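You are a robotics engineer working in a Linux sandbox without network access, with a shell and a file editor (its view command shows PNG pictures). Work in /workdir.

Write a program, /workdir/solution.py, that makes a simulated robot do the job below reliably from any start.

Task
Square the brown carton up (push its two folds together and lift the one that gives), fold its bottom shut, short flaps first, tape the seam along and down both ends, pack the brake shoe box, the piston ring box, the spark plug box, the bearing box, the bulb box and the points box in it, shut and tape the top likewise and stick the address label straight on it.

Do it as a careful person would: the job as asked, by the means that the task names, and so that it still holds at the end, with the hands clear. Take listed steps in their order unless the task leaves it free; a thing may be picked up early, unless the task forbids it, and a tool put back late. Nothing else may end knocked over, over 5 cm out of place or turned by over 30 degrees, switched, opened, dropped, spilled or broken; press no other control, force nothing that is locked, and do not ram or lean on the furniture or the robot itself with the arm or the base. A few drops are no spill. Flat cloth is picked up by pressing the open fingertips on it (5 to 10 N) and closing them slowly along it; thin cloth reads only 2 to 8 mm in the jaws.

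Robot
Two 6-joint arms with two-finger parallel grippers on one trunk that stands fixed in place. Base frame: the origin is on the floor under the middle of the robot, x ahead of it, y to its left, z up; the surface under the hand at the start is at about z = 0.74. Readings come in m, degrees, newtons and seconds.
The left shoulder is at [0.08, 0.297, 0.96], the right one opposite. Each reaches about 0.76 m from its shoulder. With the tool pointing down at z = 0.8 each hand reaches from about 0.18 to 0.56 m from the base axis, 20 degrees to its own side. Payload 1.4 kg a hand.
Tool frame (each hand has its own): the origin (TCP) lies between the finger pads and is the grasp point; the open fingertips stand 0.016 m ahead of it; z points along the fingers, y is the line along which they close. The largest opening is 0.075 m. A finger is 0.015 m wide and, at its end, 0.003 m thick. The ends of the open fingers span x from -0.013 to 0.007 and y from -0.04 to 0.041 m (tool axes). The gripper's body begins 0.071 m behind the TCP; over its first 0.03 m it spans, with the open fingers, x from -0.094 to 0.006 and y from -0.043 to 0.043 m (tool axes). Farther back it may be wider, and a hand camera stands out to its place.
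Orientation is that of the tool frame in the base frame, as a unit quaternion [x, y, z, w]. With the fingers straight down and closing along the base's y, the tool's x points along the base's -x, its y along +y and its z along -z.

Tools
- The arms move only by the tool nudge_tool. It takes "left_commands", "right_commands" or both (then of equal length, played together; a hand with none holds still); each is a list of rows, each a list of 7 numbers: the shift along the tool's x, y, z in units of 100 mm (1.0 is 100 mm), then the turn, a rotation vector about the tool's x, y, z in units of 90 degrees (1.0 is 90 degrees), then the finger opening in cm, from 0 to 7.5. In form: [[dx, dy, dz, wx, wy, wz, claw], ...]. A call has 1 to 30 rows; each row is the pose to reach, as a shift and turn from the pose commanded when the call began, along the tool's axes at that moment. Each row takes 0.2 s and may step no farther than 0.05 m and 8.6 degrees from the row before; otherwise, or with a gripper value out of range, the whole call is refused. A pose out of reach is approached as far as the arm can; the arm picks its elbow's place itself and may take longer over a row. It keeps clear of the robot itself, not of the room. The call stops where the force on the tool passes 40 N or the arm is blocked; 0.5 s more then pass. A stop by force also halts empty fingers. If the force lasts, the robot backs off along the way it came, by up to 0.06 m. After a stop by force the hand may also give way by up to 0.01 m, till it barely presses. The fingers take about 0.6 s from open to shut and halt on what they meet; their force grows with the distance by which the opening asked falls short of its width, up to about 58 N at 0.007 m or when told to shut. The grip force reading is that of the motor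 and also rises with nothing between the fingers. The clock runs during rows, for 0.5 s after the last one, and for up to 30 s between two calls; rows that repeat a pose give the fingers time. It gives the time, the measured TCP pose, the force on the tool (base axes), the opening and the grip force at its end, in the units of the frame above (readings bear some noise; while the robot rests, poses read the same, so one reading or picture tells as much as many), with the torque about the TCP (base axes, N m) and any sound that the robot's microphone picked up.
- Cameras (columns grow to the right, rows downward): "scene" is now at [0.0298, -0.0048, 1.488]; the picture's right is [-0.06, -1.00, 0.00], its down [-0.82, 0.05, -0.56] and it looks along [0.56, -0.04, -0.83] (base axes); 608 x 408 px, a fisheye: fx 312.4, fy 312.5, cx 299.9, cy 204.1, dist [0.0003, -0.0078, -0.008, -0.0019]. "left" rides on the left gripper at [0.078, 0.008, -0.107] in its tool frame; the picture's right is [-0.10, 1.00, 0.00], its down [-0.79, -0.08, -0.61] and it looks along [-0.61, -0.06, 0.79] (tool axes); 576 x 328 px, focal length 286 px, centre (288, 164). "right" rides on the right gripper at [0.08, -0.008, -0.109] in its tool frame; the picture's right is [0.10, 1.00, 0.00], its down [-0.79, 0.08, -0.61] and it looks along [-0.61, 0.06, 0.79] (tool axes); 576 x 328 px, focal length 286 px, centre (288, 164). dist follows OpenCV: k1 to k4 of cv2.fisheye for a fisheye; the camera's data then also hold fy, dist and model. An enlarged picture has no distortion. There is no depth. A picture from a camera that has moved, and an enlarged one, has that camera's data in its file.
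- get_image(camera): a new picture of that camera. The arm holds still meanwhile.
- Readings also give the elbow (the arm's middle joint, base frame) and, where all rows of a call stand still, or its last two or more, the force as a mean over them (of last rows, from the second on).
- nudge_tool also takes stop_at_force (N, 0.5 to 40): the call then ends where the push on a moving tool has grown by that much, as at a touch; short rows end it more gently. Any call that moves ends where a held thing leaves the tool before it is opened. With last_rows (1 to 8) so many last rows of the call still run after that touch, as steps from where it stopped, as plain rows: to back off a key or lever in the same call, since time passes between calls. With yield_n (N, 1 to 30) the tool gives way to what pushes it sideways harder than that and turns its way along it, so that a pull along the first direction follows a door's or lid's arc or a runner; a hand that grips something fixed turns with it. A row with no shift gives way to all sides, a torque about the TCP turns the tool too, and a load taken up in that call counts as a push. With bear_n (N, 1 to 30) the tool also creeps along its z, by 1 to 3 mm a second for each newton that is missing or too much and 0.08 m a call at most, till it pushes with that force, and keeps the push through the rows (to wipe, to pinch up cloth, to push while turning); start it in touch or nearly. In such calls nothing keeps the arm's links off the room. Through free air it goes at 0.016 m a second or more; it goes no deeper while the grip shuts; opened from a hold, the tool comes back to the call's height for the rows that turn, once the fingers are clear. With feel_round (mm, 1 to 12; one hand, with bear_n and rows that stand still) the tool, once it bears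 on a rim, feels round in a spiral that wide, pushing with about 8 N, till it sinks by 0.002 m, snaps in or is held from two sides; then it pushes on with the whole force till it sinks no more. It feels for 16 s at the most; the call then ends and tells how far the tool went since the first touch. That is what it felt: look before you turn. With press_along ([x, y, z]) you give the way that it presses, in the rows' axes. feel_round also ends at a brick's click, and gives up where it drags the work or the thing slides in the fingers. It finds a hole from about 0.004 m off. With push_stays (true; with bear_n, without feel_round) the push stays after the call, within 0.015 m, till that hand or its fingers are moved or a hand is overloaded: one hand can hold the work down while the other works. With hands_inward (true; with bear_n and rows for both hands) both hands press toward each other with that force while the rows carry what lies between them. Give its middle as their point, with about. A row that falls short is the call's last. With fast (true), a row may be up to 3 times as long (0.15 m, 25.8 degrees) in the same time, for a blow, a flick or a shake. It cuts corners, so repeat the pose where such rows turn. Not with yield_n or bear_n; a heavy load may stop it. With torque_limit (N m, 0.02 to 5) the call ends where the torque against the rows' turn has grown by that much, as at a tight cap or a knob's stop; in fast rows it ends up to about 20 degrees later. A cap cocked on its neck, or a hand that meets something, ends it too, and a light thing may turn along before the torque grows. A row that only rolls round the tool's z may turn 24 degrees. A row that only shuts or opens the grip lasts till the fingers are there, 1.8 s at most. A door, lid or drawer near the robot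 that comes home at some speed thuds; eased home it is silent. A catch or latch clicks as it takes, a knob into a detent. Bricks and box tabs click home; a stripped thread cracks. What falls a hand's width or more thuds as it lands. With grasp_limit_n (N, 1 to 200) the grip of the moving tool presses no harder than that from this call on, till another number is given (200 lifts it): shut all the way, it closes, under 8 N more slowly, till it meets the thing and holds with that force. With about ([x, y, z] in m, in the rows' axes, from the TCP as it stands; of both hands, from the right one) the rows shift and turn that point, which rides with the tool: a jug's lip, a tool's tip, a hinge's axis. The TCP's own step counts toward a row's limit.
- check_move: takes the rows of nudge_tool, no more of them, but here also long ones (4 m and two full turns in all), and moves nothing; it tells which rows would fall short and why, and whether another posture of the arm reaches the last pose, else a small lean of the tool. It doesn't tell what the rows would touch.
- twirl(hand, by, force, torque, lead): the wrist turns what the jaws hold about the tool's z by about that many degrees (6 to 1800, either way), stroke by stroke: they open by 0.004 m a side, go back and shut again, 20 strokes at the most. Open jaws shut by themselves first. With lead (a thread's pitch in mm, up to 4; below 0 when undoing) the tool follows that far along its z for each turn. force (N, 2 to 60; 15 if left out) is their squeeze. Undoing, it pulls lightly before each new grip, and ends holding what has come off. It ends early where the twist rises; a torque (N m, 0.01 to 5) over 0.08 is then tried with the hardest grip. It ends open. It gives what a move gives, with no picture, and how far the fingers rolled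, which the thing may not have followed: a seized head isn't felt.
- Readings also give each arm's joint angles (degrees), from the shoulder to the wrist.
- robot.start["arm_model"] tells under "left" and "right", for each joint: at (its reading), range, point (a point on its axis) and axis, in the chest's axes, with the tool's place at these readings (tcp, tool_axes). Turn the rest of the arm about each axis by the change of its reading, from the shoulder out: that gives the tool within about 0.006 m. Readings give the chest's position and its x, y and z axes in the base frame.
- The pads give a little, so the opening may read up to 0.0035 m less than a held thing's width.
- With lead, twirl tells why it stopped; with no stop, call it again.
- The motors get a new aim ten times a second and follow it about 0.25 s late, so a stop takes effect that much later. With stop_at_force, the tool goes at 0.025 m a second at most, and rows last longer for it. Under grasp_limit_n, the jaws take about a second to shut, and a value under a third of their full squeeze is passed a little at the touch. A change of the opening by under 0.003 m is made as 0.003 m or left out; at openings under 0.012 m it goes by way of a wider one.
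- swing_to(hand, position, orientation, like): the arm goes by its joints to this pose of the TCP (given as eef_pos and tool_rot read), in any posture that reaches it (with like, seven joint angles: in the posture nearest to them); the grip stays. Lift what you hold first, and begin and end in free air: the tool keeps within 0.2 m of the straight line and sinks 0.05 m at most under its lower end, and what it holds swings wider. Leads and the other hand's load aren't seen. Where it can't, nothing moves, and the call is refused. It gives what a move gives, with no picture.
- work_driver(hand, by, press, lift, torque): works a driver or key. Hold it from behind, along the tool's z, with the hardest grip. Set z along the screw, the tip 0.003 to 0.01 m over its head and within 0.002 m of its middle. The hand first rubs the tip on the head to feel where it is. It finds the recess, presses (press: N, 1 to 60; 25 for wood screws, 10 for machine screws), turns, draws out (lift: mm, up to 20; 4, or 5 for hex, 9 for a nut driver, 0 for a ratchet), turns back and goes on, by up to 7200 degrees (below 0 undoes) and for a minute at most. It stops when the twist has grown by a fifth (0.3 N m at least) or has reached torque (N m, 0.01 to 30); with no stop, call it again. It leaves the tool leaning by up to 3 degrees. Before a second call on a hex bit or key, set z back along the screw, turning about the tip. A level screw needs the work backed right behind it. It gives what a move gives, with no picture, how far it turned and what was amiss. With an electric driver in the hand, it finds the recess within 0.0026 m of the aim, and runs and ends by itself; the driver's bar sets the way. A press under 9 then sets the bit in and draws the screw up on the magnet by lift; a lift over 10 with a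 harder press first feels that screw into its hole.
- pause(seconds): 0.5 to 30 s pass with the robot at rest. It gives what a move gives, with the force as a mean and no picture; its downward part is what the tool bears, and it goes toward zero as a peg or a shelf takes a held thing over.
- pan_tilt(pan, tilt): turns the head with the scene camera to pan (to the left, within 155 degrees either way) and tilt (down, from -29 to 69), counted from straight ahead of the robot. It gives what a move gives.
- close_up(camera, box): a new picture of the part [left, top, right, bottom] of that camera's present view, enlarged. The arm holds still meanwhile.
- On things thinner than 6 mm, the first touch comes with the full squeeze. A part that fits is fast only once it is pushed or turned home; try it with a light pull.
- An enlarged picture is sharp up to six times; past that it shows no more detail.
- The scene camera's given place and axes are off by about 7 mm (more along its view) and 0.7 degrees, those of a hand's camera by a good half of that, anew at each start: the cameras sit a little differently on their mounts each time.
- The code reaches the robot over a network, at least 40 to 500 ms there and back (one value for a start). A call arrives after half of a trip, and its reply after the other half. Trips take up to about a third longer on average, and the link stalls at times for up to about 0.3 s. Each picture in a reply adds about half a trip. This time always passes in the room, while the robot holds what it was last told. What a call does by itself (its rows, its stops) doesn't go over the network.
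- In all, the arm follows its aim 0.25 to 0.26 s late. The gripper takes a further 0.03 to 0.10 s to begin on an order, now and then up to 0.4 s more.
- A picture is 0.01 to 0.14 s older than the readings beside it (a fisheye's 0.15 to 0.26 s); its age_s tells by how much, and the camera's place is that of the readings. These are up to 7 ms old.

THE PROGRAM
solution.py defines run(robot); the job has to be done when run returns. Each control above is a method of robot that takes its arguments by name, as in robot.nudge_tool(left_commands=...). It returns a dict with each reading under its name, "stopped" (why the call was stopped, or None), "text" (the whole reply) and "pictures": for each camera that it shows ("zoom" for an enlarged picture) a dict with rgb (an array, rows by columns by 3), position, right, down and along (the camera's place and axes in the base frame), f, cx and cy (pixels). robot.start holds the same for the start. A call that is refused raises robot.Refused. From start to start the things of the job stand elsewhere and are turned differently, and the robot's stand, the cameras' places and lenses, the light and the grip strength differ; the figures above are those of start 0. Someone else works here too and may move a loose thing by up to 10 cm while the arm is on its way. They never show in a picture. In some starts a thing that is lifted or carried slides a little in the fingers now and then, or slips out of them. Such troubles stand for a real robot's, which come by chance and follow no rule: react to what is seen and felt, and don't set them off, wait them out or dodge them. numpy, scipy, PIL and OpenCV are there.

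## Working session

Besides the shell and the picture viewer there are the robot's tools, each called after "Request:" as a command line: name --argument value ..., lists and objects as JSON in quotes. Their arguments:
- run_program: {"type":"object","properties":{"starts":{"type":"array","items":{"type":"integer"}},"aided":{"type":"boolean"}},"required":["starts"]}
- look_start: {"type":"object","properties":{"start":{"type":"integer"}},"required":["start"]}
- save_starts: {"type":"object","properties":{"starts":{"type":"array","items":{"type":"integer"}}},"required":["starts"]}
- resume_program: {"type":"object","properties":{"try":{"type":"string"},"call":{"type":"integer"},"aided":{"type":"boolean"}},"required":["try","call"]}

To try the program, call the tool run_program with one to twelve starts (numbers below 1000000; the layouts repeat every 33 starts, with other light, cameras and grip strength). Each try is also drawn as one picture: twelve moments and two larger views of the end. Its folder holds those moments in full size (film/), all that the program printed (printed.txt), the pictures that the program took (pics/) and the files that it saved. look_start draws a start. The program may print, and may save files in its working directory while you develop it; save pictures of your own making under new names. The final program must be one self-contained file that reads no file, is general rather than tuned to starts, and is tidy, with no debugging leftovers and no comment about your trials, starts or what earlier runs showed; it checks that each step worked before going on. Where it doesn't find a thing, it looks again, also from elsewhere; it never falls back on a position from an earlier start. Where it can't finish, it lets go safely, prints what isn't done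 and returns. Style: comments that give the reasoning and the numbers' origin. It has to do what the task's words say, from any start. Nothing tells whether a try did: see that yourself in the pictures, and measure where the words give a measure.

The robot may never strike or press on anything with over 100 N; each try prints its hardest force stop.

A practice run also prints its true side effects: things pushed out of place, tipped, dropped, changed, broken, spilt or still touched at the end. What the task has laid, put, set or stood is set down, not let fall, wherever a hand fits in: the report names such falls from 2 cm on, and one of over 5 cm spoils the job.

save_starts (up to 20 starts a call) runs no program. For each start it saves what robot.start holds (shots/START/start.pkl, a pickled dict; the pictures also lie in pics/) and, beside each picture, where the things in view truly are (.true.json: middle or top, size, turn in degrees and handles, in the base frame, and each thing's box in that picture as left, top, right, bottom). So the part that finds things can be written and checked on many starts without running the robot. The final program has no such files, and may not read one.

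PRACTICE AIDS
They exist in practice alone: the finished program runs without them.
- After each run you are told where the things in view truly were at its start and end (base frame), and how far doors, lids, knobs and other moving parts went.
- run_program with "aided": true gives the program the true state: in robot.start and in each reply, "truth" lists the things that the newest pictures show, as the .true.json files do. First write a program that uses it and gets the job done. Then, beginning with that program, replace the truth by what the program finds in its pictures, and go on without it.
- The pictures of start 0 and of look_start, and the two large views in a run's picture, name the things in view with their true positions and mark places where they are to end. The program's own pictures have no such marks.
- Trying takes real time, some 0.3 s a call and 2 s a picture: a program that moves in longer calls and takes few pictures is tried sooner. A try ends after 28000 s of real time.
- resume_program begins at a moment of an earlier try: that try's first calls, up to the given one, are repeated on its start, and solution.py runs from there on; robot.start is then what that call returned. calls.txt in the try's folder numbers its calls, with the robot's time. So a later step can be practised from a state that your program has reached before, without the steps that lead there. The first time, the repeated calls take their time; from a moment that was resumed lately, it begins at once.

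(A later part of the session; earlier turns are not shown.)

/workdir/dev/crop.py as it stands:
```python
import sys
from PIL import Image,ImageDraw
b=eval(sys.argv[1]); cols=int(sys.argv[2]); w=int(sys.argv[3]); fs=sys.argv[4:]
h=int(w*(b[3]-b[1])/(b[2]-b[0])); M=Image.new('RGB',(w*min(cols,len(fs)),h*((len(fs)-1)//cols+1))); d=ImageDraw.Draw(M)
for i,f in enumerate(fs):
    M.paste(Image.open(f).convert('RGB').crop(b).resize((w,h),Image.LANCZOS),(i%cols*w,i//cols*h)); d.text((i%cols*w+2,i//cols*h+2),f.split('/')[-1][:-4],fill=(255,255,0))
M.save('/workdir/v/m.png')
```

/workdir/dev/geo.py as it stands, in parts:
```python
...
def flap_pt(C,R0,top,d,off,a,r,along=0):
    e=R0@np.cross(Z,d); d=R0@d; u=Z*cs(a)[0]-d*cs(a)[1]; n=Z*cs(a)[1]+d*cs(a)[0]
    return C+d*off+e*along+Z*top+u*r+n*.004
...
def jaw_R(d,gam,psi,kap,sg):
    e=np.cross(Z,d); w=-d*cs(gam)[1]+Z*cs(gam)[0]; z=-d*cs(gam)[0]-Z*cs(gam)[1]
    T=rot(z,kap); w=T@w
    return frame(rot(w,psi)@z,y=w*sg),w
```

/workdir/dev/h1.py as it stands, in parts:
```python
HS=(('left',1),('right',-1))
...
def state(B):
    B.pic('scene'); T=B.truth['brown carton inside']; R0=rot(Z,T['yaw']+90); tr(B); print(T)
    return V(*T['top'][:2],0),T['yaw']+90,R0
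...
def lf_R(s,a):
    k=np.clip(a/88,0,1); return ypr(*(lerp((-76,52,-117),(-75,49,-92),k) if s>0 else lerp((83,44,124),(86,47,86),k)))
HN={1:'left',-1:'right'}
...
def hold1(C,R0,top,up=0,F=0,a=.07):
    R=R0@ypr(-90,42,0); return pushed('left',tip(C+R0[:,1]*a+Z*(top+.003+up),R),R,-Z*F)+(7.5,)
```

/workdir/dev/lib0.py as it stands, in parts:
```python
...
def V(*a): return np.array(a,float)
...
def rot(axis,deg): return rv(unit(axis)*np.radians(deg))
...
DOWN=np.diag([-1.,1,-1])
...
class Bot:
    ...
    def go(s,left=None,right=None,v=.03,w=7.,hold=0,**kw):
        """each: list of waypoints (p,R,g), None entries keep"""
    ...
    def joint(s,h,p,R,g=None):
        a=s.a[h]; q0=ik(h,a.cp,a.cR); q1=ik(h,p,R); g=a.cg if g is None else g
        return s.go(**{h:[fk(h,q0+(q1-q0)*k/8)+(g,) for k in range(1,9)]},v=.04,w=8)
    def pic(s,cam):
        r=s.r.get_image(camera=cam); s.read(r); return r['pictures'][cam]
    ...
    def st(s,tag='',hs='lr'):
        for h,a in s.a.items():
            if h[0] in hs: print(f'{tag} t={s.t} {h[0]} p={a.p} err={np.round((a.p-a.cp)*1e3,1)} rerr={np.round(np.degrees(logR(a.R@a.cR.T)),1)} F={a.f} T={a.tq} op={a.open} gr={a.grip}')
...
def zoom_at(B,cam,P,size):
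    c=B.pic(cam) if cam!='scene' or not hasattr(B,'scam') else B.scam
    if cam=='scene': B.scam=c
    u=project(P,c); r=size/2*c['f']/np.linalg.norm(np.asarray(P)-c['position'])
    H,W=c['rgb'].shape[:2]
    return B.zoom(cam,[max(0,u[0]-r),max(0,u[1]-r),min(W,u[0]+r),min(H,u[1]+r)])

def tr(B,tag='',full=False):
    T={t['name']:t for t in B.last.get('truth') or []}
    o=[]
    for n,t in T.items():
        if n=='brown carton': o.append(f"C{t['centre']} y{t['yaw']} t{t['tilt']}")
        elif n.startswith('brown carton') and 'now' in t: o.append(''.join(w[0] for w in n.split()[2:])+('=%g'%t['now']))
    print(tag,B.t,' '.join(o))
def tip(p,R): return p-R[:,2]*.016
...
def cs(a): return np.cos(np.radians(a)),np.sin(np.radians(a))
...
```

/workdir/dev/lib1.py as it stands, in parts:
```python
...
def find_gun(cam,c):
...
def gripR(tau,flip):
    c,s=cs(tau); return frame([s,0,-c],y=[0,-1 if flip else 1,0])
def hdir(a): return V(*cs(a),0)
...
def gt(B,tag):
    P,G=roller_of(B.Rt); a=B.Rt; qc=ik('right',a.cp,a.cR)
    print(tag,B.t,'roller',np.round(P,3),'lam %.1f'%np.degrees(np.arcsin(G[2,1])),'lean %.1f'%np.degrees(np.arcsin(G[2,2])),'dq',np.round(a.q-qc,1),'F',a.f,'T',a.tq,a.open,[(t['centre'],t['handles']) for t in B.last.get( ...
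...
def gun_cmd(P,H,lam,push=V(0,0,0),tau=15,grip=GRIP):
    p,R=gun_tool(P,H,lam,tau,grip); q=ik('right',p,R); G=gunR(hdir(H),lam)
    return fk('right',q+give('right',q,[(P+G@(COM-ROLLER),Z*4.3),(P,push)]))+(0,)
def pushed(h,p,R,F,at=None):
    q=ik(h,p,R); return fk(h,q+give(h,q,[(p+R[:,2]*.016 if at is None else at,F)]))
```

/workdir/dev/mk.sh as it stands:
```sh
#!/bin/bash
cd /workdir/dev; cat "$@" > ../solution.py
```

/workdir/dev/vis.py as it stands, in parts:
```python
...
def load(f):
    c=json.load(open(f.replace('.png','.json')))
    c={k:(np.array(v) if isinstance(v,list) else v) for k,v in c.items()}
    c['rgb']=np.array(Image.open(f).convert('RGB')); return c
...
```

View /workdir/start0/pics/000_scene.png

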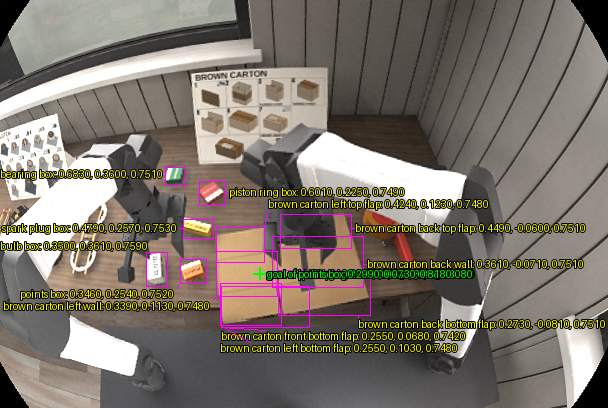

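```bash
cd /workdir; ls runs; cat dev/t1.py; tail -5 runs/024_start6/calls.txt; ls runs/024_start6/pics | tail; cat shots/6/pics/*scene*.true.json | python3 -c "import json,sys; d=json.load(sys.stdin); [print(t) for t in (d if isinstance(d,list) else d.get('things',d))]"
```

```text
002_start1
004_start0
005_start0
006_start0
007_start6
008_start6
009_start6
010_start6
011_start6
012_start6
013_start6
014_start6
015_start6
016_start6
017_start6
018_start6
019_start6
020_start6
021_start6
022_start6
023_start6
024_start6
025_start6
026_start6
for f in ('lib0','lib1','geo'): exec(open(f'/workdir/dev/{f}.py').read())
import sys
WS=[(V(x,y,0),top) for x,y,top in ((.35,0,.917),(.35,.07,.85),(.47,0,.917),(.47,0,.85),(.47,.07,.917),(.35,.07,.917),(.35,0,.85))]
for yaw,D,off,half in eval(sys.argv[1]):
 R0=rot(Z,yaw)
 for h,s in (('left',1),('right',-1)):
  for sg in (1,-1):
    def f(x,det=False):
        o=[];d=R0@D*s
        for gam,out,hh,ang in ((38,.065,0,0),(38,0,0,39),(52,0,-.015,62)):
          R,w=jaw_R(d,gam,x[0],x[1],sg)
          for C,top in WS:
            S,m=body(h,tip(C+d*(off+.003+out)+np.cross(Z,d)*x[2]*s+Z*(top+hh)+w*.039,R),R,.075)
            if m<-5 and not det: return m/15-5
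            obs={0:block(C,R0,top),1:slab(C,R0,top,D*s,half,off,0 if ang==0 else ang+5)}
            if D[1]: pn=panels(C,R0,top); obs.update({2:pn['near'],3:pn['far']})
            o.append((m/15,obsgap(S[18:],obs)/.008,(((S[12:,:3]-C)@(rot(Z,20 if D[0] else 0)@d))-S[12:,3]).min()/.015+(D[0]>0)*.5))
        o=np.min(o,0); return o if det else min(o)+.05*sum(np.minimum(o,2))-abs(x[1])*.01-abs(x[2])*5
    P,F=search(f,(-70,-25,-.0),(70,25,.0),100,5); print(yaw,D,h,sg,np.round(P[0],2),f(P[0],True).round(1))
91 198.0 s nudge_tool
92 202.1 s nudge_tool
93 203.2 s nudge_tool
94 206.8 s nudge_tool
95 207.1 s get_image
113_scene.json
113_scene.png
119_scene.json
119_scene.png
121_scene.json
121_scene.png
122_scene.json
122_scene.png
128_scene.json
128_scene.png
{'name': 'brown carton', 'centre': [0.428, 0.005, 0.742], 'size': [0.22, 0.101, 0.004], 'yaw': -90.0, 'tilt': 0, 'foot_top_z': [0.74, 0.743]}
{'name': 'brake shoe box', 'centre': [0.633, 0.356, 0.758], 'size': [0.11, 0.052, 0.036], 'yaw': 139.0, 'tilt': 0, 'foot_top_z': [0.74, 0.776]}
{'name': 'brown carton inside', 'top': [0.383, 0.005, 0.818], 'size': [0.208, 0.138], 'yaw': -90.0}
{'name': 'piston ring box', 'centre': [0.319, 0.185, 0.749], 'size': [0.056, 0.056, 0.018], 'yaw': -45.0, 'tilt': 0, 'foot_top_z': [0.74, 0.758], 'box': [239, 172, 269, 203]}
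{'name': 'spark plug box', 'centre': [0.647, 0.238, 0.753], 'size': [0.09, 0.026, 0.026], 'yaw': -120.0, 'tilt': 0, 'foot_top_z': [0.74, 0.766], 'box': [251, 78, 278, 101]}
{'name': 'bearing box', 'centre': [0.596, -0.023, 0.751], 'size': [0.054, 0.054, 0.022], 'yaw': -162.0, 'tilt': 0, 'foot_top_z': [0.74, 0.762]}
{'name': 'bulb box', 'centre': [0.289, 0.289, 0.759], 'size': [0.07, 0.04, 0.038], 'yaw': -14.0, 'tilt': 0, 'foot_top_z': [0.74, 0.778], 'box': [198, 173, 226, 207]}
{'name': 'points box', 'centre': [0.382, 0.402, 0.752], 'size': [0.055, 0.038, 0.024], 'yaw': -140.0, 'tilt': 0, 'foot_top_z': [0.74, 0.764], 'box': [175, 146, 196, 167]}
{'name': 'address label', 'centre': [0.543, -0.475, 0.815], 'size': [0.076, 0.114, 0.0], 'yaw': -90.0, 'tilt': 0, 'foot_top_z': [0.814, 0.816]}
{'name': 'brown carton back bottom flap', 'centre': [0.339, -0.145, 0.751], 'handles': [[0.309, -0.18, 0.751]], 'moves': 'turns', 'axis': [0.0, -1.0, 0.0], 'pivot': [0.377, -0.145, 0.751], 'now': 0.0, 'shut_open': [90.0, 0.0], 'box': [339, 181, 422, 222]}
{'name': 'brown carton front bottom flap', 'centre': [0.339, 0.005, 0.742], 'handles': [[0.309, 0.041, 0.742]], 'moves': 'turns', 'axis': [0.0, 1.0, 0.0], 'pivot': [0.377, 0.005, 0.742], 'now': 0.0, 'shut_open': [90.0, 0.0], 'box': [280, 180, 365, 212]}
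{'name': 'brown carton left bottom flap', 'centre': [0.343, 0.04, 0.748], 'handles': [[0.313, 0.016, 0.749]], 'moves': 'turns', 'axis': [0.0, -1.0, 0.03], 'pivot': [0.381, 0.04, 0.748], 'now': 0.0, 'shut_open': [90.0, 0.0], 'box': [280, 171, 342, 205]}
{'name': 'brown carton left wall', 'centre': [0.428, 0.04, 0.748], 'moves': 'turns', 'axis': [-1.0, 0.0, 0.0], 'pivot': [0.428, -0.035, 0.749], 'now': 2.0, 'shut_open': [90.0, 0.0], 'box': [285, 141, 347, 178]}
{'name': 'brown carton back wall', 'centre': [0.428, -0.145, 0.751], 'moves': 'turns', 'axis': [-1.0, 0.0, 0.0], 'pivot': [0.428, -0.255, 0.749], 'now': 178.0, 'shut_open': [90.0, 0.0], 'box': [341, 146, 424, 195]}
{'name': 'brown carton left top flap', 'centre': [0.513, 0.04, 0.748], 'handles': [[0.543, 0.04, 0.748]], 'moves': 'turns', 'axis': [0.0, 1.0, -0.03], 'pivot': [0.475, 0.04, 0.748], 'now': 0.0, 'shut_open': [90.0, 0.0], 'box': [293, 120, 337, 146]}
{'name': 'brown carton front top flap', 'centre': [0.517, 0.005, 0.742], 'handles': [[0.547, 0.005, 0.742]], 'moves': 'turns', 'axis': [0.0, -1.0, 0.0], 'pivot': [0.479, 0.005, 0.742], 'now': 0.0, 'shut_open': [90.0, 0.0]}
```

```bash
cd /workdir/dev; cat > h2.py <<'EOF'
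def jaw_fold(B,C,R0,top):
    def pose(s,gam,out,hh,F=0):
        d=R0[:,0]*s
        R,w=jaw_R(d,gam,*((34,-5,-1) if s>0 else (15,1,1)))
        p=tip(C+d*(.076+.003+out)+Z*(top+hh)+w*.039,R)
        return pushed(HN[s],p,R,-d*F)+(7.5,)
    def both(L,**k): B.go(**{h:[pose(s,*x) for x in L] for h,s in HS},**k)
    for h,s in HS: B.joint(h,*pose(s,38,.075,0))
    both([(38,.052,0)]); B.pic('scene'); tr(B,'touch')
    both([(38,.035,0,7),(38,0,0,9)],v=.008,hold=2); B.pic('scene'); tr(B,'in'); B.st()
    both([(52,0,-.015,7),(62,0,-.015,6)],v=.008,w=3,hold=12); B.pic('scene'); tr(B,'turned'); B.st()
    both([(52,0,-.015,0),(40,.01,0),(38,.075,.02)],v=.015,w=4); B.pic('scene'); tr(B,'free')
def run(robot):
    B=Bot(robot); top=.917; C,y,R0=state(B)
    jaw_fold(B,C,R0,top); C,y,R0=state(B)
EOF
./mk.sh lib0.py lib1.py geo.py h1.py h2.py; sed -n 78,84p ../runs/024_start6/calls.txt
```

```text
78 170.7 s nudge_tool
79 172.2 s nudge_tool
80 176.5 s nudge_tool
81 178.2 s nudge_tool
82 178.4 s get_image
83 180.8 s nudge_tool
84 183.1 s nudge_tool
```

Request:
resume_program --try "024_start6" --call 82 --aided true

```text
start 6: the program ran to its end; ended at 197 s after 12 calls; force stops 0; side effects: none; picture: runs/027_start6/film.png
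truly, at the start (base frame, m): brown carton middle [0.428, 0.005, 0.742], turned -90.0 degrees; brake shoe box middle [0.633, 0.356, 0.758], turned 139.0 degrees; brown carton inside top [0.383, 0.005, 0.818], turned -90.0 degrees; piston ring box middle [0.319, 0.185, 0.749], turned -45.0 degrees; spark plug box middle [0.647, 0.238, 0.753], turned -120.0 degrees; bearing box middle [0.596, -0.023, 0.751], turned -162.0 degrees; bulb box middle [0.289, 0.289, 0.759], turned -14.0 degrees; points box middle [0.382, 0.402, 0.752], turned -140.0 degrees; address label middle [0.543, -0.475, 0.815], turned -90.0 degrees; brown carton back bottom flap middle [0.339, -0.145, 0.751], turned to 0.0 degrees (shut 90.0, open 0.0); brown carton front bottom flap middle [0.339, 0.005, 0.742], turned to 0.0 degrees (shut 90.0, open 0.0); brown carton left bottom flap middle [0.343, 0.04, 0.748], turned to 0.0 degrees (shut 90.0, open 0.0); brown carton left wall middle [0.428, 0.04, 0.748], turned to 2.0 degrees (shut 90.0, open 0.0); brown carton back wall middle [0.428, -0.145, 0.751], turned to 178.0 degrees (shut 90.0, open 0.0); brown carton left top flap middle [0.513, 0.04, 0.748], turned to 0.0 degrees (shut 90.0, open 0.0); brown carton front top flap middle [0.517, 0.005, 0.742], turned to 0.0 degrees (shut 90.0, open 0.0)
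truly, at the end (base frame, m): brown carton middle [0.376, -0.038, 0.866], turned -24.0 degrees; brake shoe box middle [0.633, 0.356, 0.758], turned 139.0 degrees; brown carton inside top [0.407, 0.032, 0.911], turned -24.0 degrees; piston ring box middle [0.318, 0.215, 0.749], turned -48.0 degrees; spark plug box middle [0.647, 0.238, 0.753], turned -120.0 degrees; bearing box middle [0.596, -0.023, 0.751], turned -162.0 degrees; bulb box middle [0.289, 0.289, 0.759], turned -14.0 degrees; points box middle [0.382, 0.402, 0.752], turned -140.0 degrees; address label middle [0.543, -0.475, 0.815], turned -90.0 degrees; brown carton front bottom flap middle [0.377, -0.038, 0.955], turned to 0.7 degrees (shut 90.0, open 0.0); brown carton back bottom flap middle [0.434, 0.081, 0.949], turned to 33.7 degrees (shut 90.0, open 0.0); brown carton back wall middle [0.442, 0.101, 0.866], turned to 92.0 degrees (shut 90.0, open 0.0); brown carton left bottom flap middle [0.341, 0.06, 0.912], turned to 92.4 degrees (shut 90.0, open 0.0); brown carton right bottom flap middle [0.477, 0.003, 0.914], turned to 88.5 degrees (shut 90.0, open 0.0); brown carton left wall middle [0.307, 0.076, 0.866], turned to 88.0 degrees (shut 90.0, open 0.0); brown carton front top flap middle [0.377, -0.037, 0.778], turned to 1.9 degrees (shut 90.0, open 0.0)
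truly, parts that move: brown carton back bottom flap turns from 90 (shut) to 0 (open) degrees: 0 at the start, -0.1 to 63.3 on the way, 33.7 at the end; brown carton front bottom flap turns from 90 (shut) to 0 (open) degrees: 0 at the start, 0 to 5.4 on the way, 0.7 at the end; brown carton left bottom flap turns from 90 (shut) to 0 (open) degrees: 0 at the start, 0 to 96.3 on the way, 92.4 at the end; brown carton left wall turns from 90 (shut) to 0 (open) degrees: 2 at the start, 2 to 88 on the way, 88 at the end; brown carton back wall turns from 90 (shut) to 0 (open) degrees: 178 at the start, 92 to 178 on the way, 92 at the end; brown carton left top flap turns from 90 (shut) to 0 (open) degrees: 0 at the start, 0 to 0 on the way, 0 at the end; brown carton front top flap turns from 90 (shut) to 0 (open) degrees: 0 at the start, 0 to 1.9 on the way, 1.9 at the end; brown carton right bottom flap turns from 90 (shut) to 0 (open) degrees: 96.2 at the start, 88.5 to 96.2 on the way, 88.5 at the end
 178.4 C[0.375, -0.039, 0.866] y-24.0 t90 fbf=0.5 bbf=-0.1 bw=92.6 lbf=96.3 rbf=96.2 lw=87.4 ftf=0.1
{'name': 'brown carton inside', 'top': [0.406, 0.032, 0.911], 'size': [0.208, 0.138], 'yaw': -24.0}
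touch 184.3 C[0.375, -0.039, 0.866] y-24.0 t90 bbf=-0.1 fbf=0.5 bw=92.6 lbf=96.3 rbf=96.2 lw=87.4 btf=0.6
in 188.1 C[0.377, -0.038, 0.866] y-22.0 t87 bbf=34.2 fbf=5.3 bw=92.6 lbf=93.1 rbf=92.2 lw=87.4 btf=0.6
 t=188.1 l p=[0.4265 0.0921 0.9666] err=[28.1 22.8  0.5] rerr=[ 2.9 -4.8  4.6] F=[5.5 8.8 1.3] T=[-0.02 -0.02 -0.06] op=0.0745 gr=0.1
 t=188.1 r p=[ 0.3839 -0.0329  0.9712] err=[-11.  -16.7  -2. ] rerr=[-1.8  4.  -1.1] F=[-7.8 -8.8  0.2] T=[-0.29  0.07  0.02] op=0.0748 gr=2.4
turned 193.2 C[0.38, -0.035, 0.866] y-23.0 t90 bbf=63.3 fbf=5.4 bw=92.6 lbf=93.1 rbf=92.2 lw=87.4 btf=0.9
 t=193.2 l p=[0.428  0.0814 0.9486] err=[25.7 24.4 10.1] rerr=[ 2.  -5.3  3.7] F=[-0.3  9.2  2.4] T=[-0.01 -0.08 -0.08] op=0.0751 gr=1.8
 t=193.2 r p=[ 0.3927 -0.0151  0.966 ] err=[-10.6 -17.8  19. ] rerr=[-0.9  1.9 -1. ] F=[-5.6 -8.7  5.1] T=[-0.32  0.07  0.03] op=0.0748 gr=1.2
free 196.4 C[0.376, -0.038, 0.866] y-24.0 t90 fbf=0.7 bbf=33.7 bw=92 lbf=92.4 rbf=88.5 lw=88 ftf=1.9
 196.4 C[0.376, -0.038, 0.866] y-24.0 t90 fbf=0.7 bbf=33.7 bw=92 lbf=92.4 rbf=88.5 lw=88 ftf=1.9
{'name': 'brown carton inside', 'top': [0.407, 0.032, 0.911], 'size': [0.208, 0.138], 'yaw': -24.0}
```

```bash
cd /workdir; ls runs/027_start6/pics runs/027_start6/film; python3 dev/crop.py 180,20,440,260 3 520 $(ls runs/027_start6/pics/*scene.png | tail -6 | head -5)
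```

```text
runs/027_start6/film:
00_178s.png
01_178s.png
02_178s.png
03_179s.png
04_185s.png
05_188s.png
06_188s.png
07_193s.png
08_197s.png
09_197s.png
10_197s.png
11_197s.png

runs/027_start6/pics:
116_scene.json
116_scene.png
117_scene.json
117_scene.png
121_scene.json
121_scene.png
123_scene.json
123_scene.png
125_scene.json
125_scene.png
127_scene.json
127_scene.png
128_scene.json
128_scene.png
```

View /workdir/v/m.png

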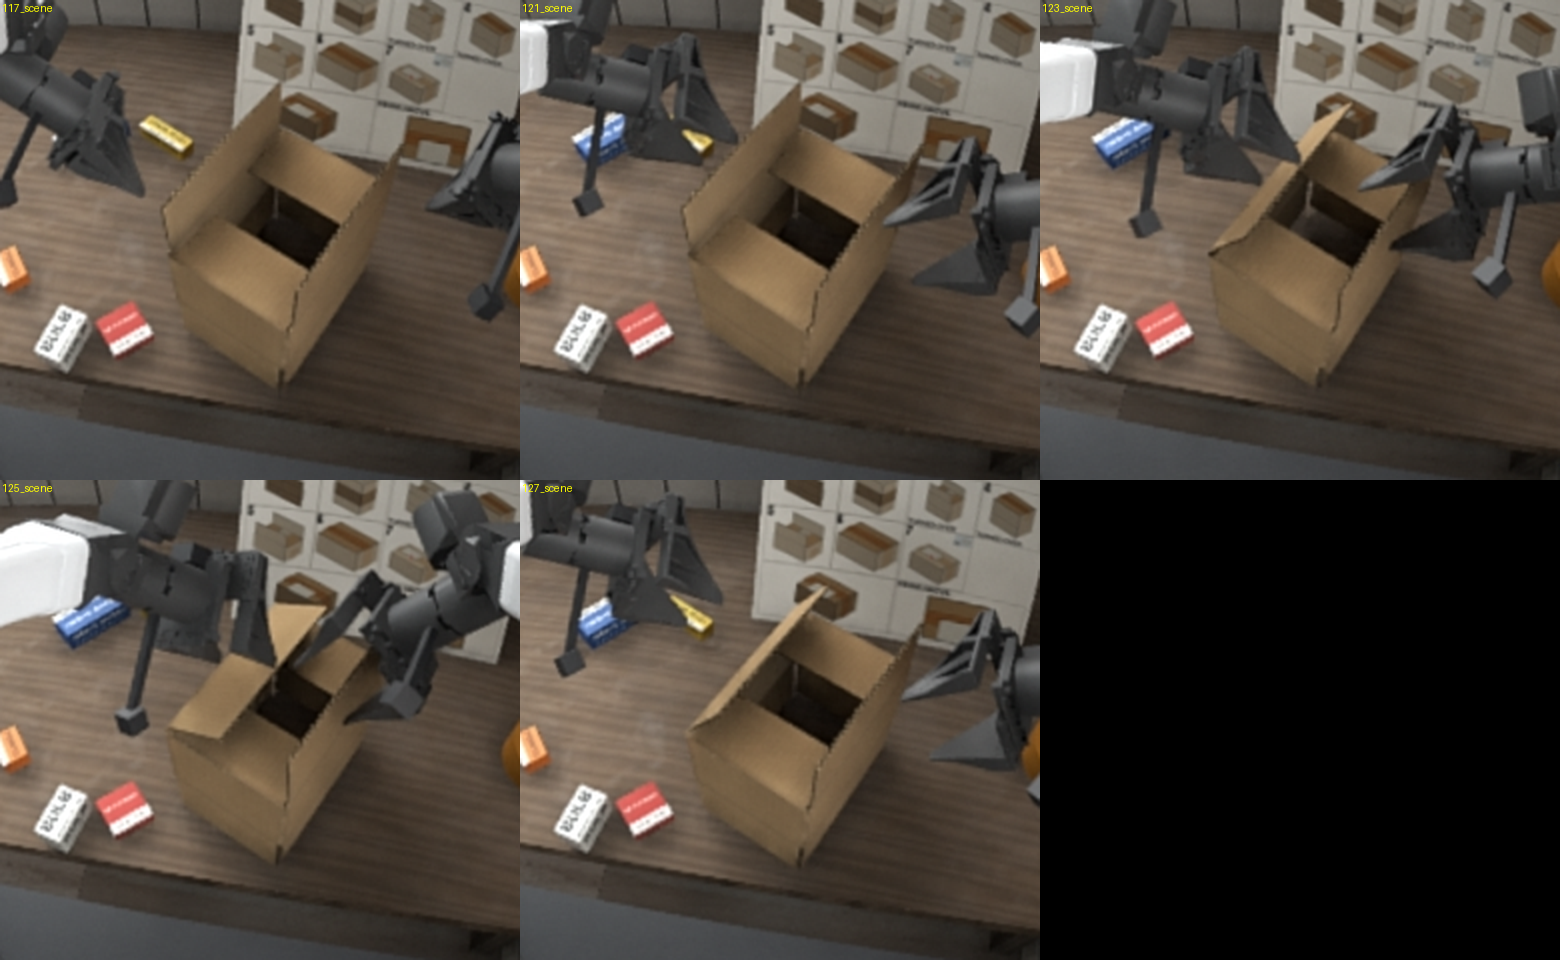

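```bash
cd /workdir/dev; cat > h2.py <<'EOF'
def jaw_fold(B,C,R0,top):
    trim={h:0. for h,s in HS}
    def nominal(s,gam,out,hh):
        d=R0[:,0]*s
        R,w=jaw_R(d,gam,*((34,-5,-1) if s>0 else (15,1,1)))
        return tip(C+d*(.076+.003+out)+Z*(top+hh)+w*.039,R),R
    def pose(s,gam,out,hh,F=0):
        p,R=nominal(s,gam,out,hh); p1,R1=pushed(HN[s],p,R,-R0[:,0]*s*F)
        p1[2]=p[2]+.3*(p1[2]-p[2])+trim[HN[s]]
        return p1,R1,7.5
    def both(L,**k):
        B.go(**{h:[pose(s,*x) for x in L] for h,s in HS},**k)
        for h,s in HS:
            e=B.a[h].p-nominal(s,*L[-1][:3])[0]; print(h,L[-1],np.round(R0.T@e*1e3),B.a[h].f)
            trim[h]-=.7*e[2]
    for h,s in HS: B.joint(h,*pose(s,38,.075,0))
    both([(38,.052,-.004)])
    both([(38,.04,-.004,4)],v=.008);B.pic('scene'); tr(B,'a')
    both([(38,.02,-.004,7)],v=.008);B.pic('scene'); tr(B,'b')
    both([(38,0,-.004,10)],v=.008,hold=2); B.pic('scene'); tr(B,'in')
    both([(52,0,-.015,7)],v=.008,w=3)
    both([(62,0,-.015,6)],v=.008,w=3,hold=12); B.pic('scene'); tr(B,'turned'); B.st()
    both([(52,0,-.015,0),(40,.01,0),(38,.075,.02)],v=.015,w=4); B.pic('scene'); tr(B,'free')
def run(robot):
    B=Bot(robot); top=.917; C,y,R0=state(B)
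    jaw_fold(B,C,R0,top); C,y,R0=state(B)
EOF
./mk.sh lib0.py lib1.py geo.py h1.py h2.py
```

```text
(no output)
```

Request:
resume_program --try "024_start6" --call 82 --aided true

```text
start 6: the program ran to its end; ended at 200 s after 16 calls; force stops 0; side effects: none; picture: runs/028_start6/film.png
truly, at the start (base frame, m): brown carton middle [0.428, 0.005, 0.742], turned -90.0 degrees; brake shoe box middle [0.633, 0.356, 0.758], turned 139.0 degrees; brown carton inside top [0.383, 0.005, 0.818], turned -90.0 degrees; piston ring box middle [0.319, 0.185, 0.749], turned -45.0 degrees; spark plug box middle [0.647, 0.238, 0.753], turned -120.0 degrees; bearing box middle [0.596, -0.023, 0.751], turned -162.0 degrees; bulb box middle [0.289, 0.289, 0.759], turned -14.0 degrees; points box middle [0.382, 0.402, 0.752], turned -140.0 degrees; address label middle [0.543, -0.475, 0.815], turned -90.0 degrees; brown carton back bottom flap middle [0.339, -0.145, 0.751], turned to 0.0 degrees (shut 90.0, open 0.0); brown carton front bottom flap middle [0.339, 0.005, 0.742], turned to 0.0 degrees (shut 90.0, open 0.0); brown carton left bottom flap middle [0.343, 0.04, 0.748], turned to 0.0 degrees (shut 90.0, open 0.0); brown carton left wall middle [0.428, 0.04, 0.748], turned to 2.0 degrees (shut 90.0, open 0.0); brown carton back wall middle [0.428, -0.145, 0.751], turned to 178.0 degrees (shut 90.0, open 0.0); brown carton left top flap middle [0.513, 0.04, 0.748], turned to 0.0 degrees (shut 90.0, open 0.0); brown carton front top flap middle [0.517, 0.005, 0.742], turned to 0.0 degrees (shut 90.0, open 0.0)
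truly, at the end (base frame, m): brown carton middle [0.379, -0.035, 0.866], turned -24.0 degrees; brake shoe box middle [0.633, 0.356, 0.758], turned 139.0 degrees; brown carton inside top [0.41, 0.035, 0.911], turned -24.0 degrees; piston ring box middle [0.318, 0.215, 0.749], turned -48.0 degrees; spark plug box middle [0.647, 0.238, 0.753], turned -120.0 degrees; bearing box middle [0.596, -0.023, 0.751], turned -162.0 degrees; bulb box middle [0.289, 0.289, 0.759], turned -14.0 degrees; points box middle [0.382, 0.402, 0.752], turned -140.0 degrees; address label middle [0.543, -0.475, 0.815], turned -90.0 degrees; brown carton back bottom flap middle [0.437, 0.082, 0.947], turned to 38.5 degrees (shut 90.0, open 0.0); brown carton front bottom flap middle [0.387, -0.017, 0.95], turned to 30.1 degrees (shut 90.0, open 0.0); brown carton back wall middle [0.446, 0.103, 0.866], turned to 92.1 degrees (shut 90.0, open 0.0); brown carton left bottom flap middle [0.345, 0.063, 0.912], turned to 92.4 degrees (shut 90.0, open 0.0); brown carton right bottom flap middle [0.48, 0.005, 0.914], turned to 88.5 degrees (shut 90.0, open 0.0); brown carton front top flap middle [0.379, -0.035, 0.778], turned to -0.3 degrees (shut 90.0, open 0.0); brown carton left wall middle [0.311, 0.08, 0.866], turned to 87.9 degrees (shut 90.0, open 0.0)
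truly, parts that move: brown carton back bottom flap turns from 90 (shut) to 0 (open) degrees: 0 at the start, -0.1 to 71.5 on the way, 38.5 at the end; brown carton front bottom flap turns from 90 (shut) to 0 (open) degrees: 0 at the start, 0 to 57.5 on the way, 30.1 at the end; brown carton left bottom flap turns from 90 (shut) to 0 (open) degrees: 0 at the start, 0 to 96.3 on the way, 92.4 at the end; brown carton left wall turns from 90 (shut) to 0 (open) degrees: 2 at the start, 2 to 87.9 on the way, 87.9 at the end; brown carton back wall turns from 90 (shut) to 0 (open) degrees: 178 at the start, 92.1 to 178 on the way, 92.1 at the end; brown carton left top flap turns from 90 (shut) to 0 (open) degrees: 0 at the start, 0 to 0 on the way, 0 at the end; brown carton front top flap turns from 90 (shut) to 0 (open) degrees: 0 at the start, -1.5 to 0.1 on the way, -0.3 at the end; brown carton right bottom flap turns from 90 (shut) to 0 (open) degrees: 96.2 at the start, 88.5 to 96.2 on the way, 88.5 at the end
 178.4 C[0.375, -0.039, 0.866] y-24.0 t90 fbf=0.5 bbf=-0.1 bw=92.6 lbf=96.3 rbf=96.2 lw=87.4 ftf=0.1
{'name': 'brown carton inside', 'top': [0.406, 0.032, 0.911], 'size': [0.208, 0.138], 'yaw': -24.0}
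left (38, 0.052, -0.004) [ 3. -3.  4.] [2.5 1.2 1.3]
right (38, 0.052, -0.004) [-3.  4.  6.] [-4.2 -1.3 -0.5]
left (38, 0.04, -0.004, 4) [-0. -2.  1.] [4.1 3.3 0.9]
right (38, 0.04, -0.004, 4) [1. 1. 4.] [-5.4 -2.9  0.9]
a 185.8 C[0.374, -0.04, 0.866] y-23.0 t90 fbf=7.8 bbf=6.4 bw=92.6 lbf=94.6 rbf=93.5 lw=87.4 btf=0.6
left (38, 0.02, -0.004, 7) [-1. -2.  4.] [6.3 6.  1.6]
right (38, 0.02, -0.004, 7) [4. 0. 3.] [-6.3 -5.2  0.9]
b 187.6 C[0.372, -0.046, 0.866] y-23.0 t90 fbf=28.5 bbf=19.4 bw=92.6 lbf=94.4 rbf=91.1 lw=87.4 btf=0.3
left (38, 0, -0.004, 10) [ 0.  0. -5.] [5.5 9.5 0.3]
right (38, 0, -0.004, 10) [-1.  1. -1.] [ -7.9 -10.8   1.9]
in 189.9 C[0.376, -0.038, 0.866] y-22.0 t90 fbf=35 bbf=43.3 bw=92.6 lbf=93.7 rbf=88.6 lw=87.4 btf=0.6
left (52, 0, -0.015, 7) [ 5. -5.  7.] [ 1.4 11.1  2.5]
right (52, 0, -0.015, 7) [ 2.  0. 12.] [ -7.7 -10.4   5. ]
left (62, 0, -0.015, 6) [ 5. -6.  6.] [0.5 8.9 4.5]
right (62, 0, -0.015, 6) [ 3.  0. 13.] [-5.8 -9.8  6.4]
turned 196.0 C[0.38, -0.033, 0.866] y-24.0 t90 bbf=71.5 fbf=57.5 bw=92.6 lbf=93.7 rbf=89.2 lw=87.4 btf=1.6 ftf=-1.5
 t=196.0 l p=[0.4293 0.0824 0.9379] err=[27.  25.4 11. ] rerr=[ 2.6 -5.4  4.4] F=[0.5 8.9 4.5] T=[ 0.02 -0.05 -0.02] op=0.0748 gr=0.1
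 t=196.0 r p=[ 0.39   -0.0147  0.9466] err=[-13.3 -17.4  24.8] rerr=[0.6 2.3 0.4] F=[-5.8 -9.8  6.4] T=[-0.1  -0.03  0.07] op=0.0748 gr=1.4
left (38, 0.075, 0.02) [ 1. -3. -5.] [-3.1 -0.4 -1.4]
right (38, 0.075, 0.02) [  4.  -3. -20.] [ 2.3  1.2 -0.4]
free 199.1 C[0.379, -0.035, 0.866] y-24.0 t90 bbf=38.5 fbf=30.1 bw=92.1 lbf=92.4 rbf=88.5 ftf=-0.3 lw=87.9
 199.1 C[0.379, -0.035, 0.866] y-24.0 t90 bbf=38.5 fbf=30.1 bw=92.1 lbf=92.4 rbf=88.5 ftf=-0.3 lw=87.9
{'name': 'brown carton inside', 'top': [0.41, 0.035, 0.911], 'size': [0.208, 0.138], 'yaw': -24.0}
```

```bash
cd /workdir/dev; for f in gun0 g1 g2 g3 g5 g6 t2; do echo "## $f"; cat $f.py; done; ls ../runs/017_start6/pics | tail -12
```

```text
## gun0
def gunR(Hd,lam):
    c,s=cs(lam); u=-c*Z-s*Hd; v=-(c*Hd-s*Z); return np.column_stack([u,v,np.cross(u,v)])
def gripR(tau,flip):
    c,s=cs(tau); return frame([s,0,-c],y=[0,-1 if flip else 1,0])
def tool_from_roller(P,G,tau,flip,L=.20):
    return P+G@V(-L,.034,0),G@gripR(tau,flip)
## g1
def run(robot):
    B=Bot(robot); B.st()
    B.joint('right',V(.2,-.12,1.12),rot(Y,-60)@DOWN@rot(Z,0),7.5) if 0 else None
    B.joint('right',V(.2,-.42,1.0),DOWN,7.5)
    B.joint('left',V(.25,.45,.98),DOWN,7.5)
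    z=zoom_at(B,'scene',V(.47,-.33,.77),.45)
    hd,yaw,hub=find_gun(z,V(.47,-.33)); print(hd,yaw,hub)
    G=rot(Z,yaw); R=G@gripR(0,0); p=hd+G[:,0]*.03
    B.go(right=[(p+Z*.2,R),(p+Z*.07,R,6)],hold=2); B.st('above','r'); B.pic('right')
    B.go(right=(p+Z*.0,R,6),v=.015,hold=2); B.st('at','r'); B.pic('right')
    B.go(right=(None,None,0),hold=4); B.st('grip','r'); B.pic('right')
    B.go(right=(p+Z*.12,R),v=.01,hold=4); B.st('lift','r'); B.pic('right'); B.pic('scene')
    print([t for t in B.truth.values() if 'gun' in t['name']])
## g2
def gt(B,tag):
    print(tag,[(t['centre'],t['yaw'],t['tilt'],t['handles']) for t in B.last['truth'] if 'gun' in t['name']]); B.st(tag,'r')
def run(robot):
    B=Bot(robot); a=B.Rt; a.cg=0; a.cp=V(.4074,-.3618,.889); a.cR=rot(Z,5)@DOWN
    G=rot(Z,-65); p=V(.38,-.22,.769)
    B.go(right=[(p+Z*.12,G@gripR(0,0)),(p+Z*.04,None)])
    B.go(right=(p+Z*.003,None),v=.008,hold=2); B.st('down','r')
    B.go(right=(None,None,6),hold=3); B.go(right=(p+Z*.14,None)); 
    R=G@gripR(15,1); B.joint('right',V(.3,-.3,.96),rot(Z,0)@DOWN); B.pic('scene'); gt(B,'laid')
    T=B.truth['red tape gun']; G=rot(Z,T['yaw']); p=V(*T['centre'])+G@GRIP; R=G@gripR(15,1); p[2]=.757
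    B.joint('right',p-R[:,2]*.1,R); B.go(right=(p,R),v=.015,hold=2); B.pic('right')
    B.go(right=(None,None,0),hold=4); gt(B,'grip')
    B.go(right=(p+Z*.2,None),v=.02,hold=2); B.pic('scene'); gt(B,'lift')
    B.joint('right',*gun_tool(V(.5,-.3,.85),120,30,15)); B.pic('scene'); gt(B,'hang'); zoom_at(B,'scene',V(.5,-.3,.85),.3)
## g3
def run(robot):
    B=Bot(robot); a=B.Rt; a.cg=0; a.cp,a.cR=gun_tool(V(.5,-.3,.85),120,30,15); gt(B,'0')
    off=np.zeros(6)
    def to(P,lam,**k):
        B.go(right=fk('right',ik('right',*gun_tool(P,120,lam,15))+off),**k)
    P=V(.47,-.28,.79); H=hdir(120)
    for i in range(4):
        to(P,30,hold=1); gt(B,'settle'); off+=ik('right',*gun_tool(P,120,30,15))-a.q
    c=B.pic('scene'); B.scam=c
    def z(): zoom_at(B,'scene',V(.46,-.24,.77),.22)
    for zz in (.77,.755,.74,.72,.70):
        P[2]=zz; to(P,30,v=.008,hold=1); gt(B,zz)
    z()
    for d in (.02,.04,.06,.08,.1):
        to(P+H*d,30,v=.005,hold=1); gt(B,d)
    z()
## g5
def run(robot):
    B=Bot(robot); a=B.Rt; a.cg=0; a.cp,a.cR=pickle.loads(LAST); a.cg=0
    R=rot(Y,-20)@rot(X,-50)@DOWN@rot(Z,40); P=V(.387,.166,.875)
    B.joint('left',tip(P+V(0,.05,.08),R),R,0); B.go(left=(tip(P+V(0,.01,0),R),R),hold=1); B.st('back','l')
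    g=V(.387-.008,-.076,.868)
    B.go(right=[gun_cmd(g+V(.05,-.12,.02),100,0),gun_cmd(g-Y*.03,90,0)],hold=2); gt(B,'near')
    B.scam=B.pic('scene')
    def z(): zoom_at(B,'scene',V(.387,-.06,.9),.22); tr(B)
    B.go(right=gun_cmd(g,90,0),left=(tip(P,R),R),v=.008,hold=2); gt(B,'touch')
    B.go(right=gun_cmd(g,90,0,Y*4),left=pushed('left',tip(P,R),R,-Y*4),v=.008,hold=2); gt(B,'press'); z()
    for d in (.015,.03,.04):
        B.go(right=gun_cmd(g+Z*d,90,0,Y*4),v=.004,hold=2); gt(B,d)
    z()
    B.go(right=gun_cmd(g+Z*.06-Y*.02,90,0),left=(tip(P,R),R),v=.008,hold=2); gt(B,'off'); z(); B.pic('left')
## g6
def run(robot):
    B=Bot(robot); a=B.Rt; a.cg=0; a.cp,a.cR=pickle.loads(LAST); a.cg=0; B.L.cg=0
    R=rot(Y,-20)@rot(X,-50)@DOWN@rot(Z,40); P=V(.387,.166,.875)
    g=V(.387-.0,-.075,.868)
    B.scam=B.pic('scene')
    def z(): zoom_at(B,'scene',V(.387,-.08,.89),.18); tr(B)
    for lam,F in ((0,9),(-45,7)):
        B.go(right=gun_cmd(g-Y*.02,90,lam),hold=1)
        B.go(right=gun_cmd(g,90,lam),left=(tip(P,R),R),v=.008,hold=2)
        B.go(right=gun_cmd(g,90,lam,Y*F),left=pushed('left',tip(P,R),R,-Y*F),v=.008,hold=6); gt(B,'press')
        B.go(right=gun_cmd(g+Z*.025,90,lam,Y*F),v=.004,hold=2); gt(B,'up')
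        B.go(right=gun_cmd(g+Z*.03,90,lam),left=(tip(P,R),R),v=.008,hold=2)
        B.go(right=gun_cmd(g+Z*.04-Y*.025,90,lam),v=.008,hold=2); gt(B,'off'); z()
    for lam in (0,-35):
        t=V(.387,-.06,.927)
        B.go(right=[gun_cmd(t+Z*.03-Y*.03,90,lam),gun_cmd(t+Z*.02,90,lam)],hold=1)
        B.go(right=gun_cmd(t,90,lam),v=.008,hold=2)
        B.go(right=gun_cmd(t,90,lam,-Z*6),v=.008,hold=6); gt(B,'press')
        B.go(right=gun_cmd(t+Y*.015,90,lam,-Z*6),v=.004,hold=2); gt(B,'roll')
        B.go(right=gun_cmd(t+Y*.02+Z*.03,90,lam),v=.008,hold=2); gt(B,'off'); z()
## t2
for f in ('lib0','lib1','geo'): exec(open(f'/workdir/dev/{f}.py').read())
import sys
WS=[(V(x,y,0),top) for x in (.35,.47) for y in (0,.07) for top in (.917,.85)]
PATH=[(0,.012,5),(.06,.012,10),(.11,.012,35),(.123,-.01,48),(.123,-.05,48),(.14,-.07,25)]
for H in eval(sys.argv[1]):
  tau=15;A=hdir(H);Bv=hdir(H-90);R0=rot(Z,H-90)
  RB=[[np.vstack([body('right',*gun_tool(C+A*a+Z*(top+h),H,l,tau),.022)[0],gunbody(C+A*a+Z*(top+h),gunR(A,l))]) for a,h,l in PATH] for C,top in WS]
  print(H,'right margins',np.array([[body('right',*gun_tool(C+A*a+Z*(top+h),H,l,tau))[1] for a,h,l in [(-.14,-.05,0)]+PATH] for C,top in WS]).min(0).astype(int))
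  for a2,b2 in ((-.05,.06),(.02,.06),(.08,.06)):
    def f(x,det=False):
        R=ypr(*x); o=[]
        for (C,top),rb in zip(WS,RB):
            S,m=body('left',tip(C+A*a2+Bv*b2+Z*top,R),R)
            if m<-5 and not det: return m/15-5
            o.append((m/15,obsgap(S[18:],{0:block(C,R0,top)})/.008,min(gap(S[12:],r) for r in rb)/.015))
        if det: return np.array(o).T
        o=np.min(o,0); return min(o)+.05*sum(np.minimum(o,2))
    P,F=search(f,(-130,10,-160),(30,85,130),300,6); d=f(P[0],True); print(H,a2,b2,np.round(P[0]),d.min(1).round(1),(d[2]*15).astype(int))
111_scene.json
111_scene.png
114_right.json
114_right.png
118_scene.json
118_scene.png
120_scene.json
120_scene.png
121_scene.json
121_scene.png
122_zoom.json
122_zoom.png
```

```bash
cd /workdir/dev; tail -3 ../runs/028_start6/calls.txt; cat >> h1.py <<'EOF'
def jaw_fold(B,C,R0,top):
    trim={h:0. for h,s in HS}
    def nominal(s,gam,out,hh):
        d=R0[:,0]*s
        R,w=jaw_R(d,gam,*((34,-5,-1) if s>0 else (15,1,1)))
        return tip(C+d*(.076+.003+out)+Z*(top+hh)+w*.039,R),R
    def pose(s,gam,out,hh,F=0):
        p,R=nominal(s,gam,out,hh); p1,R1=pushed(HN[s],p,R,-R0[:,0]*s*F)
        p1[2]=p[2]+.3*(p1[2]-p[2])+trim[HN[s]]
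        return p1,R1,7.5
    def both(L,**k):
        B.go(**{h:[pose(s,*x) for x in L] for h,s in HS},**k)
        for h,s in HS:
            e=B.a[h].p-nominal(s,*L[-1][:3])[0]
            trim[h]-=.7*e[2]
    for h,s in HS: B.joint(h,*pose(s,38,.075,0))
    both([(38,.052,-.004)])
    both([(38,.04,-.004,4)],v=.008)
    both([(38,.02,-.004,7)],v=.008)
    both([(38,0,-.004,10)],v=.008,hold=2)
    both([(52,0,-.015,7)],v=.008,w=3)
    both([(62,0,-.015,6)],v=.008,w=3,hold=12); B.pic('scene'); tr(B,'turned')
    both([(52,0,-.015,0),(40,.01,0),(38,.075,.02)],v=.015,w=4)
def flatten_long(B,C,R0,top):
    def pose(s,a,out=0,F=0):
        n=Z*cs(a)[1]+R0[:,0]*s*cs(a)[0]; R=lf_R(s,a)
        return pushed(HN[s],tip(flap_pt(C,R0,top,X*s,.076,a,.05)+out,R),R,-n*F)+(0,)
    for h,s in HS: B.joint(h,*pose(s,15,R0[:,0]*s*.03))
    B.go(**{h:[pose(s,a,F=np.interp(a,[20,50,90],[0,4,7])) for a in np.linspace(20,90,7)] for h,s in HS},v=.012,hold=18); B.pic('scene'); tr(B,'held'); B.st()
    B.go(**{h:[pose(s,a) for a in (80,60,40)]+[pose(s,40,R0[:,0]*s*.07+Z*.03)] for h,s in HS},v=.02)
def take_gun(B):
    B.joint('left',V(.25,.45,.98),DOWN,7.5)
    B.joint('right',V(.2,-.42,1.0),DOWN,6)
    z=zoom_at(B,'scene',V(.47,-.33,.77),.45)
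    hd,yaw,hub=find_gun(z,V(.47,-.33)); print(hd,yaw,hub)
    G=rot(Z,yaw); R=G@gripR(0,0); p=hd+G[:,0]*.04
    B.go(right=[(p+Z*.2,R),(p+Z*.07,R,6)],hold=2)
    B.go(right=(p,R,6),v=.015,hold=2)
    B.go(right=(None,None,0),hold=4); B.st('grip','r')
    B.go(right=(p+Z*.1,R),v=.015)
    G=rot(Z,-80); p=V(.35,-.27,.769)
    B.go(right=[(p+Z*.1,G@gripR(0,0)),(p+Z*.04,None)])
    B.go(right=(p+Z*.003,None),v=.008,hold=2)
    B.go(right=(None,None,6),hold=3); B.go(right=(p+Z*.14,None))
    B.joint('right',V(.25,-.4,.98),DOWN); B.pic('scene')
    T=B.truth['red tape gun']; print(T); G=rot(Z,T['yaw']); p=V(*T['centre'])+G@GRIP; R=G@gripR(15,1); p[2]=.757
    B.joint('right',p-R[:,2]*.12,R); B.go(right=(p,R),v=.015,hold=2)
    B.go(right=(None,None,0),hold=4); gt(B,'grip')
    B.go(right=(p+Z*.2,None),v=.02,hold=2); B.pic('scene'); gt(B,'lift')
EOF
cat > h2.py <<'EOF'
def run(robot):
    B=Bot(robot); top=.917; C,y,R0=state(B)
    flatten_long(B,C,R0,top); C,y,R0=state(B)
    take_gun(B); H=y+90; A=hdir(H)
    B.joint('right',*gun_cmd(C-A*.19+Z*(top-.03),H,0)); gt(B,'ready')
    B.joint('left',*hold1(C,R0,top,.09)); B.go(left=hold1(C,R0,top,.05)); B.pic('scene')
    B.go(left=hold1(C,R0,top,0,10),v=.008,hold=3); B.st('','l'); state(B)
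EOF
./mk.sh lib0.py lib1.py geo.py h1.py h2.py
```

```text
96 199.1 s nudge_tool
97 199.3 s get_image
98 199.6 s get_image
```

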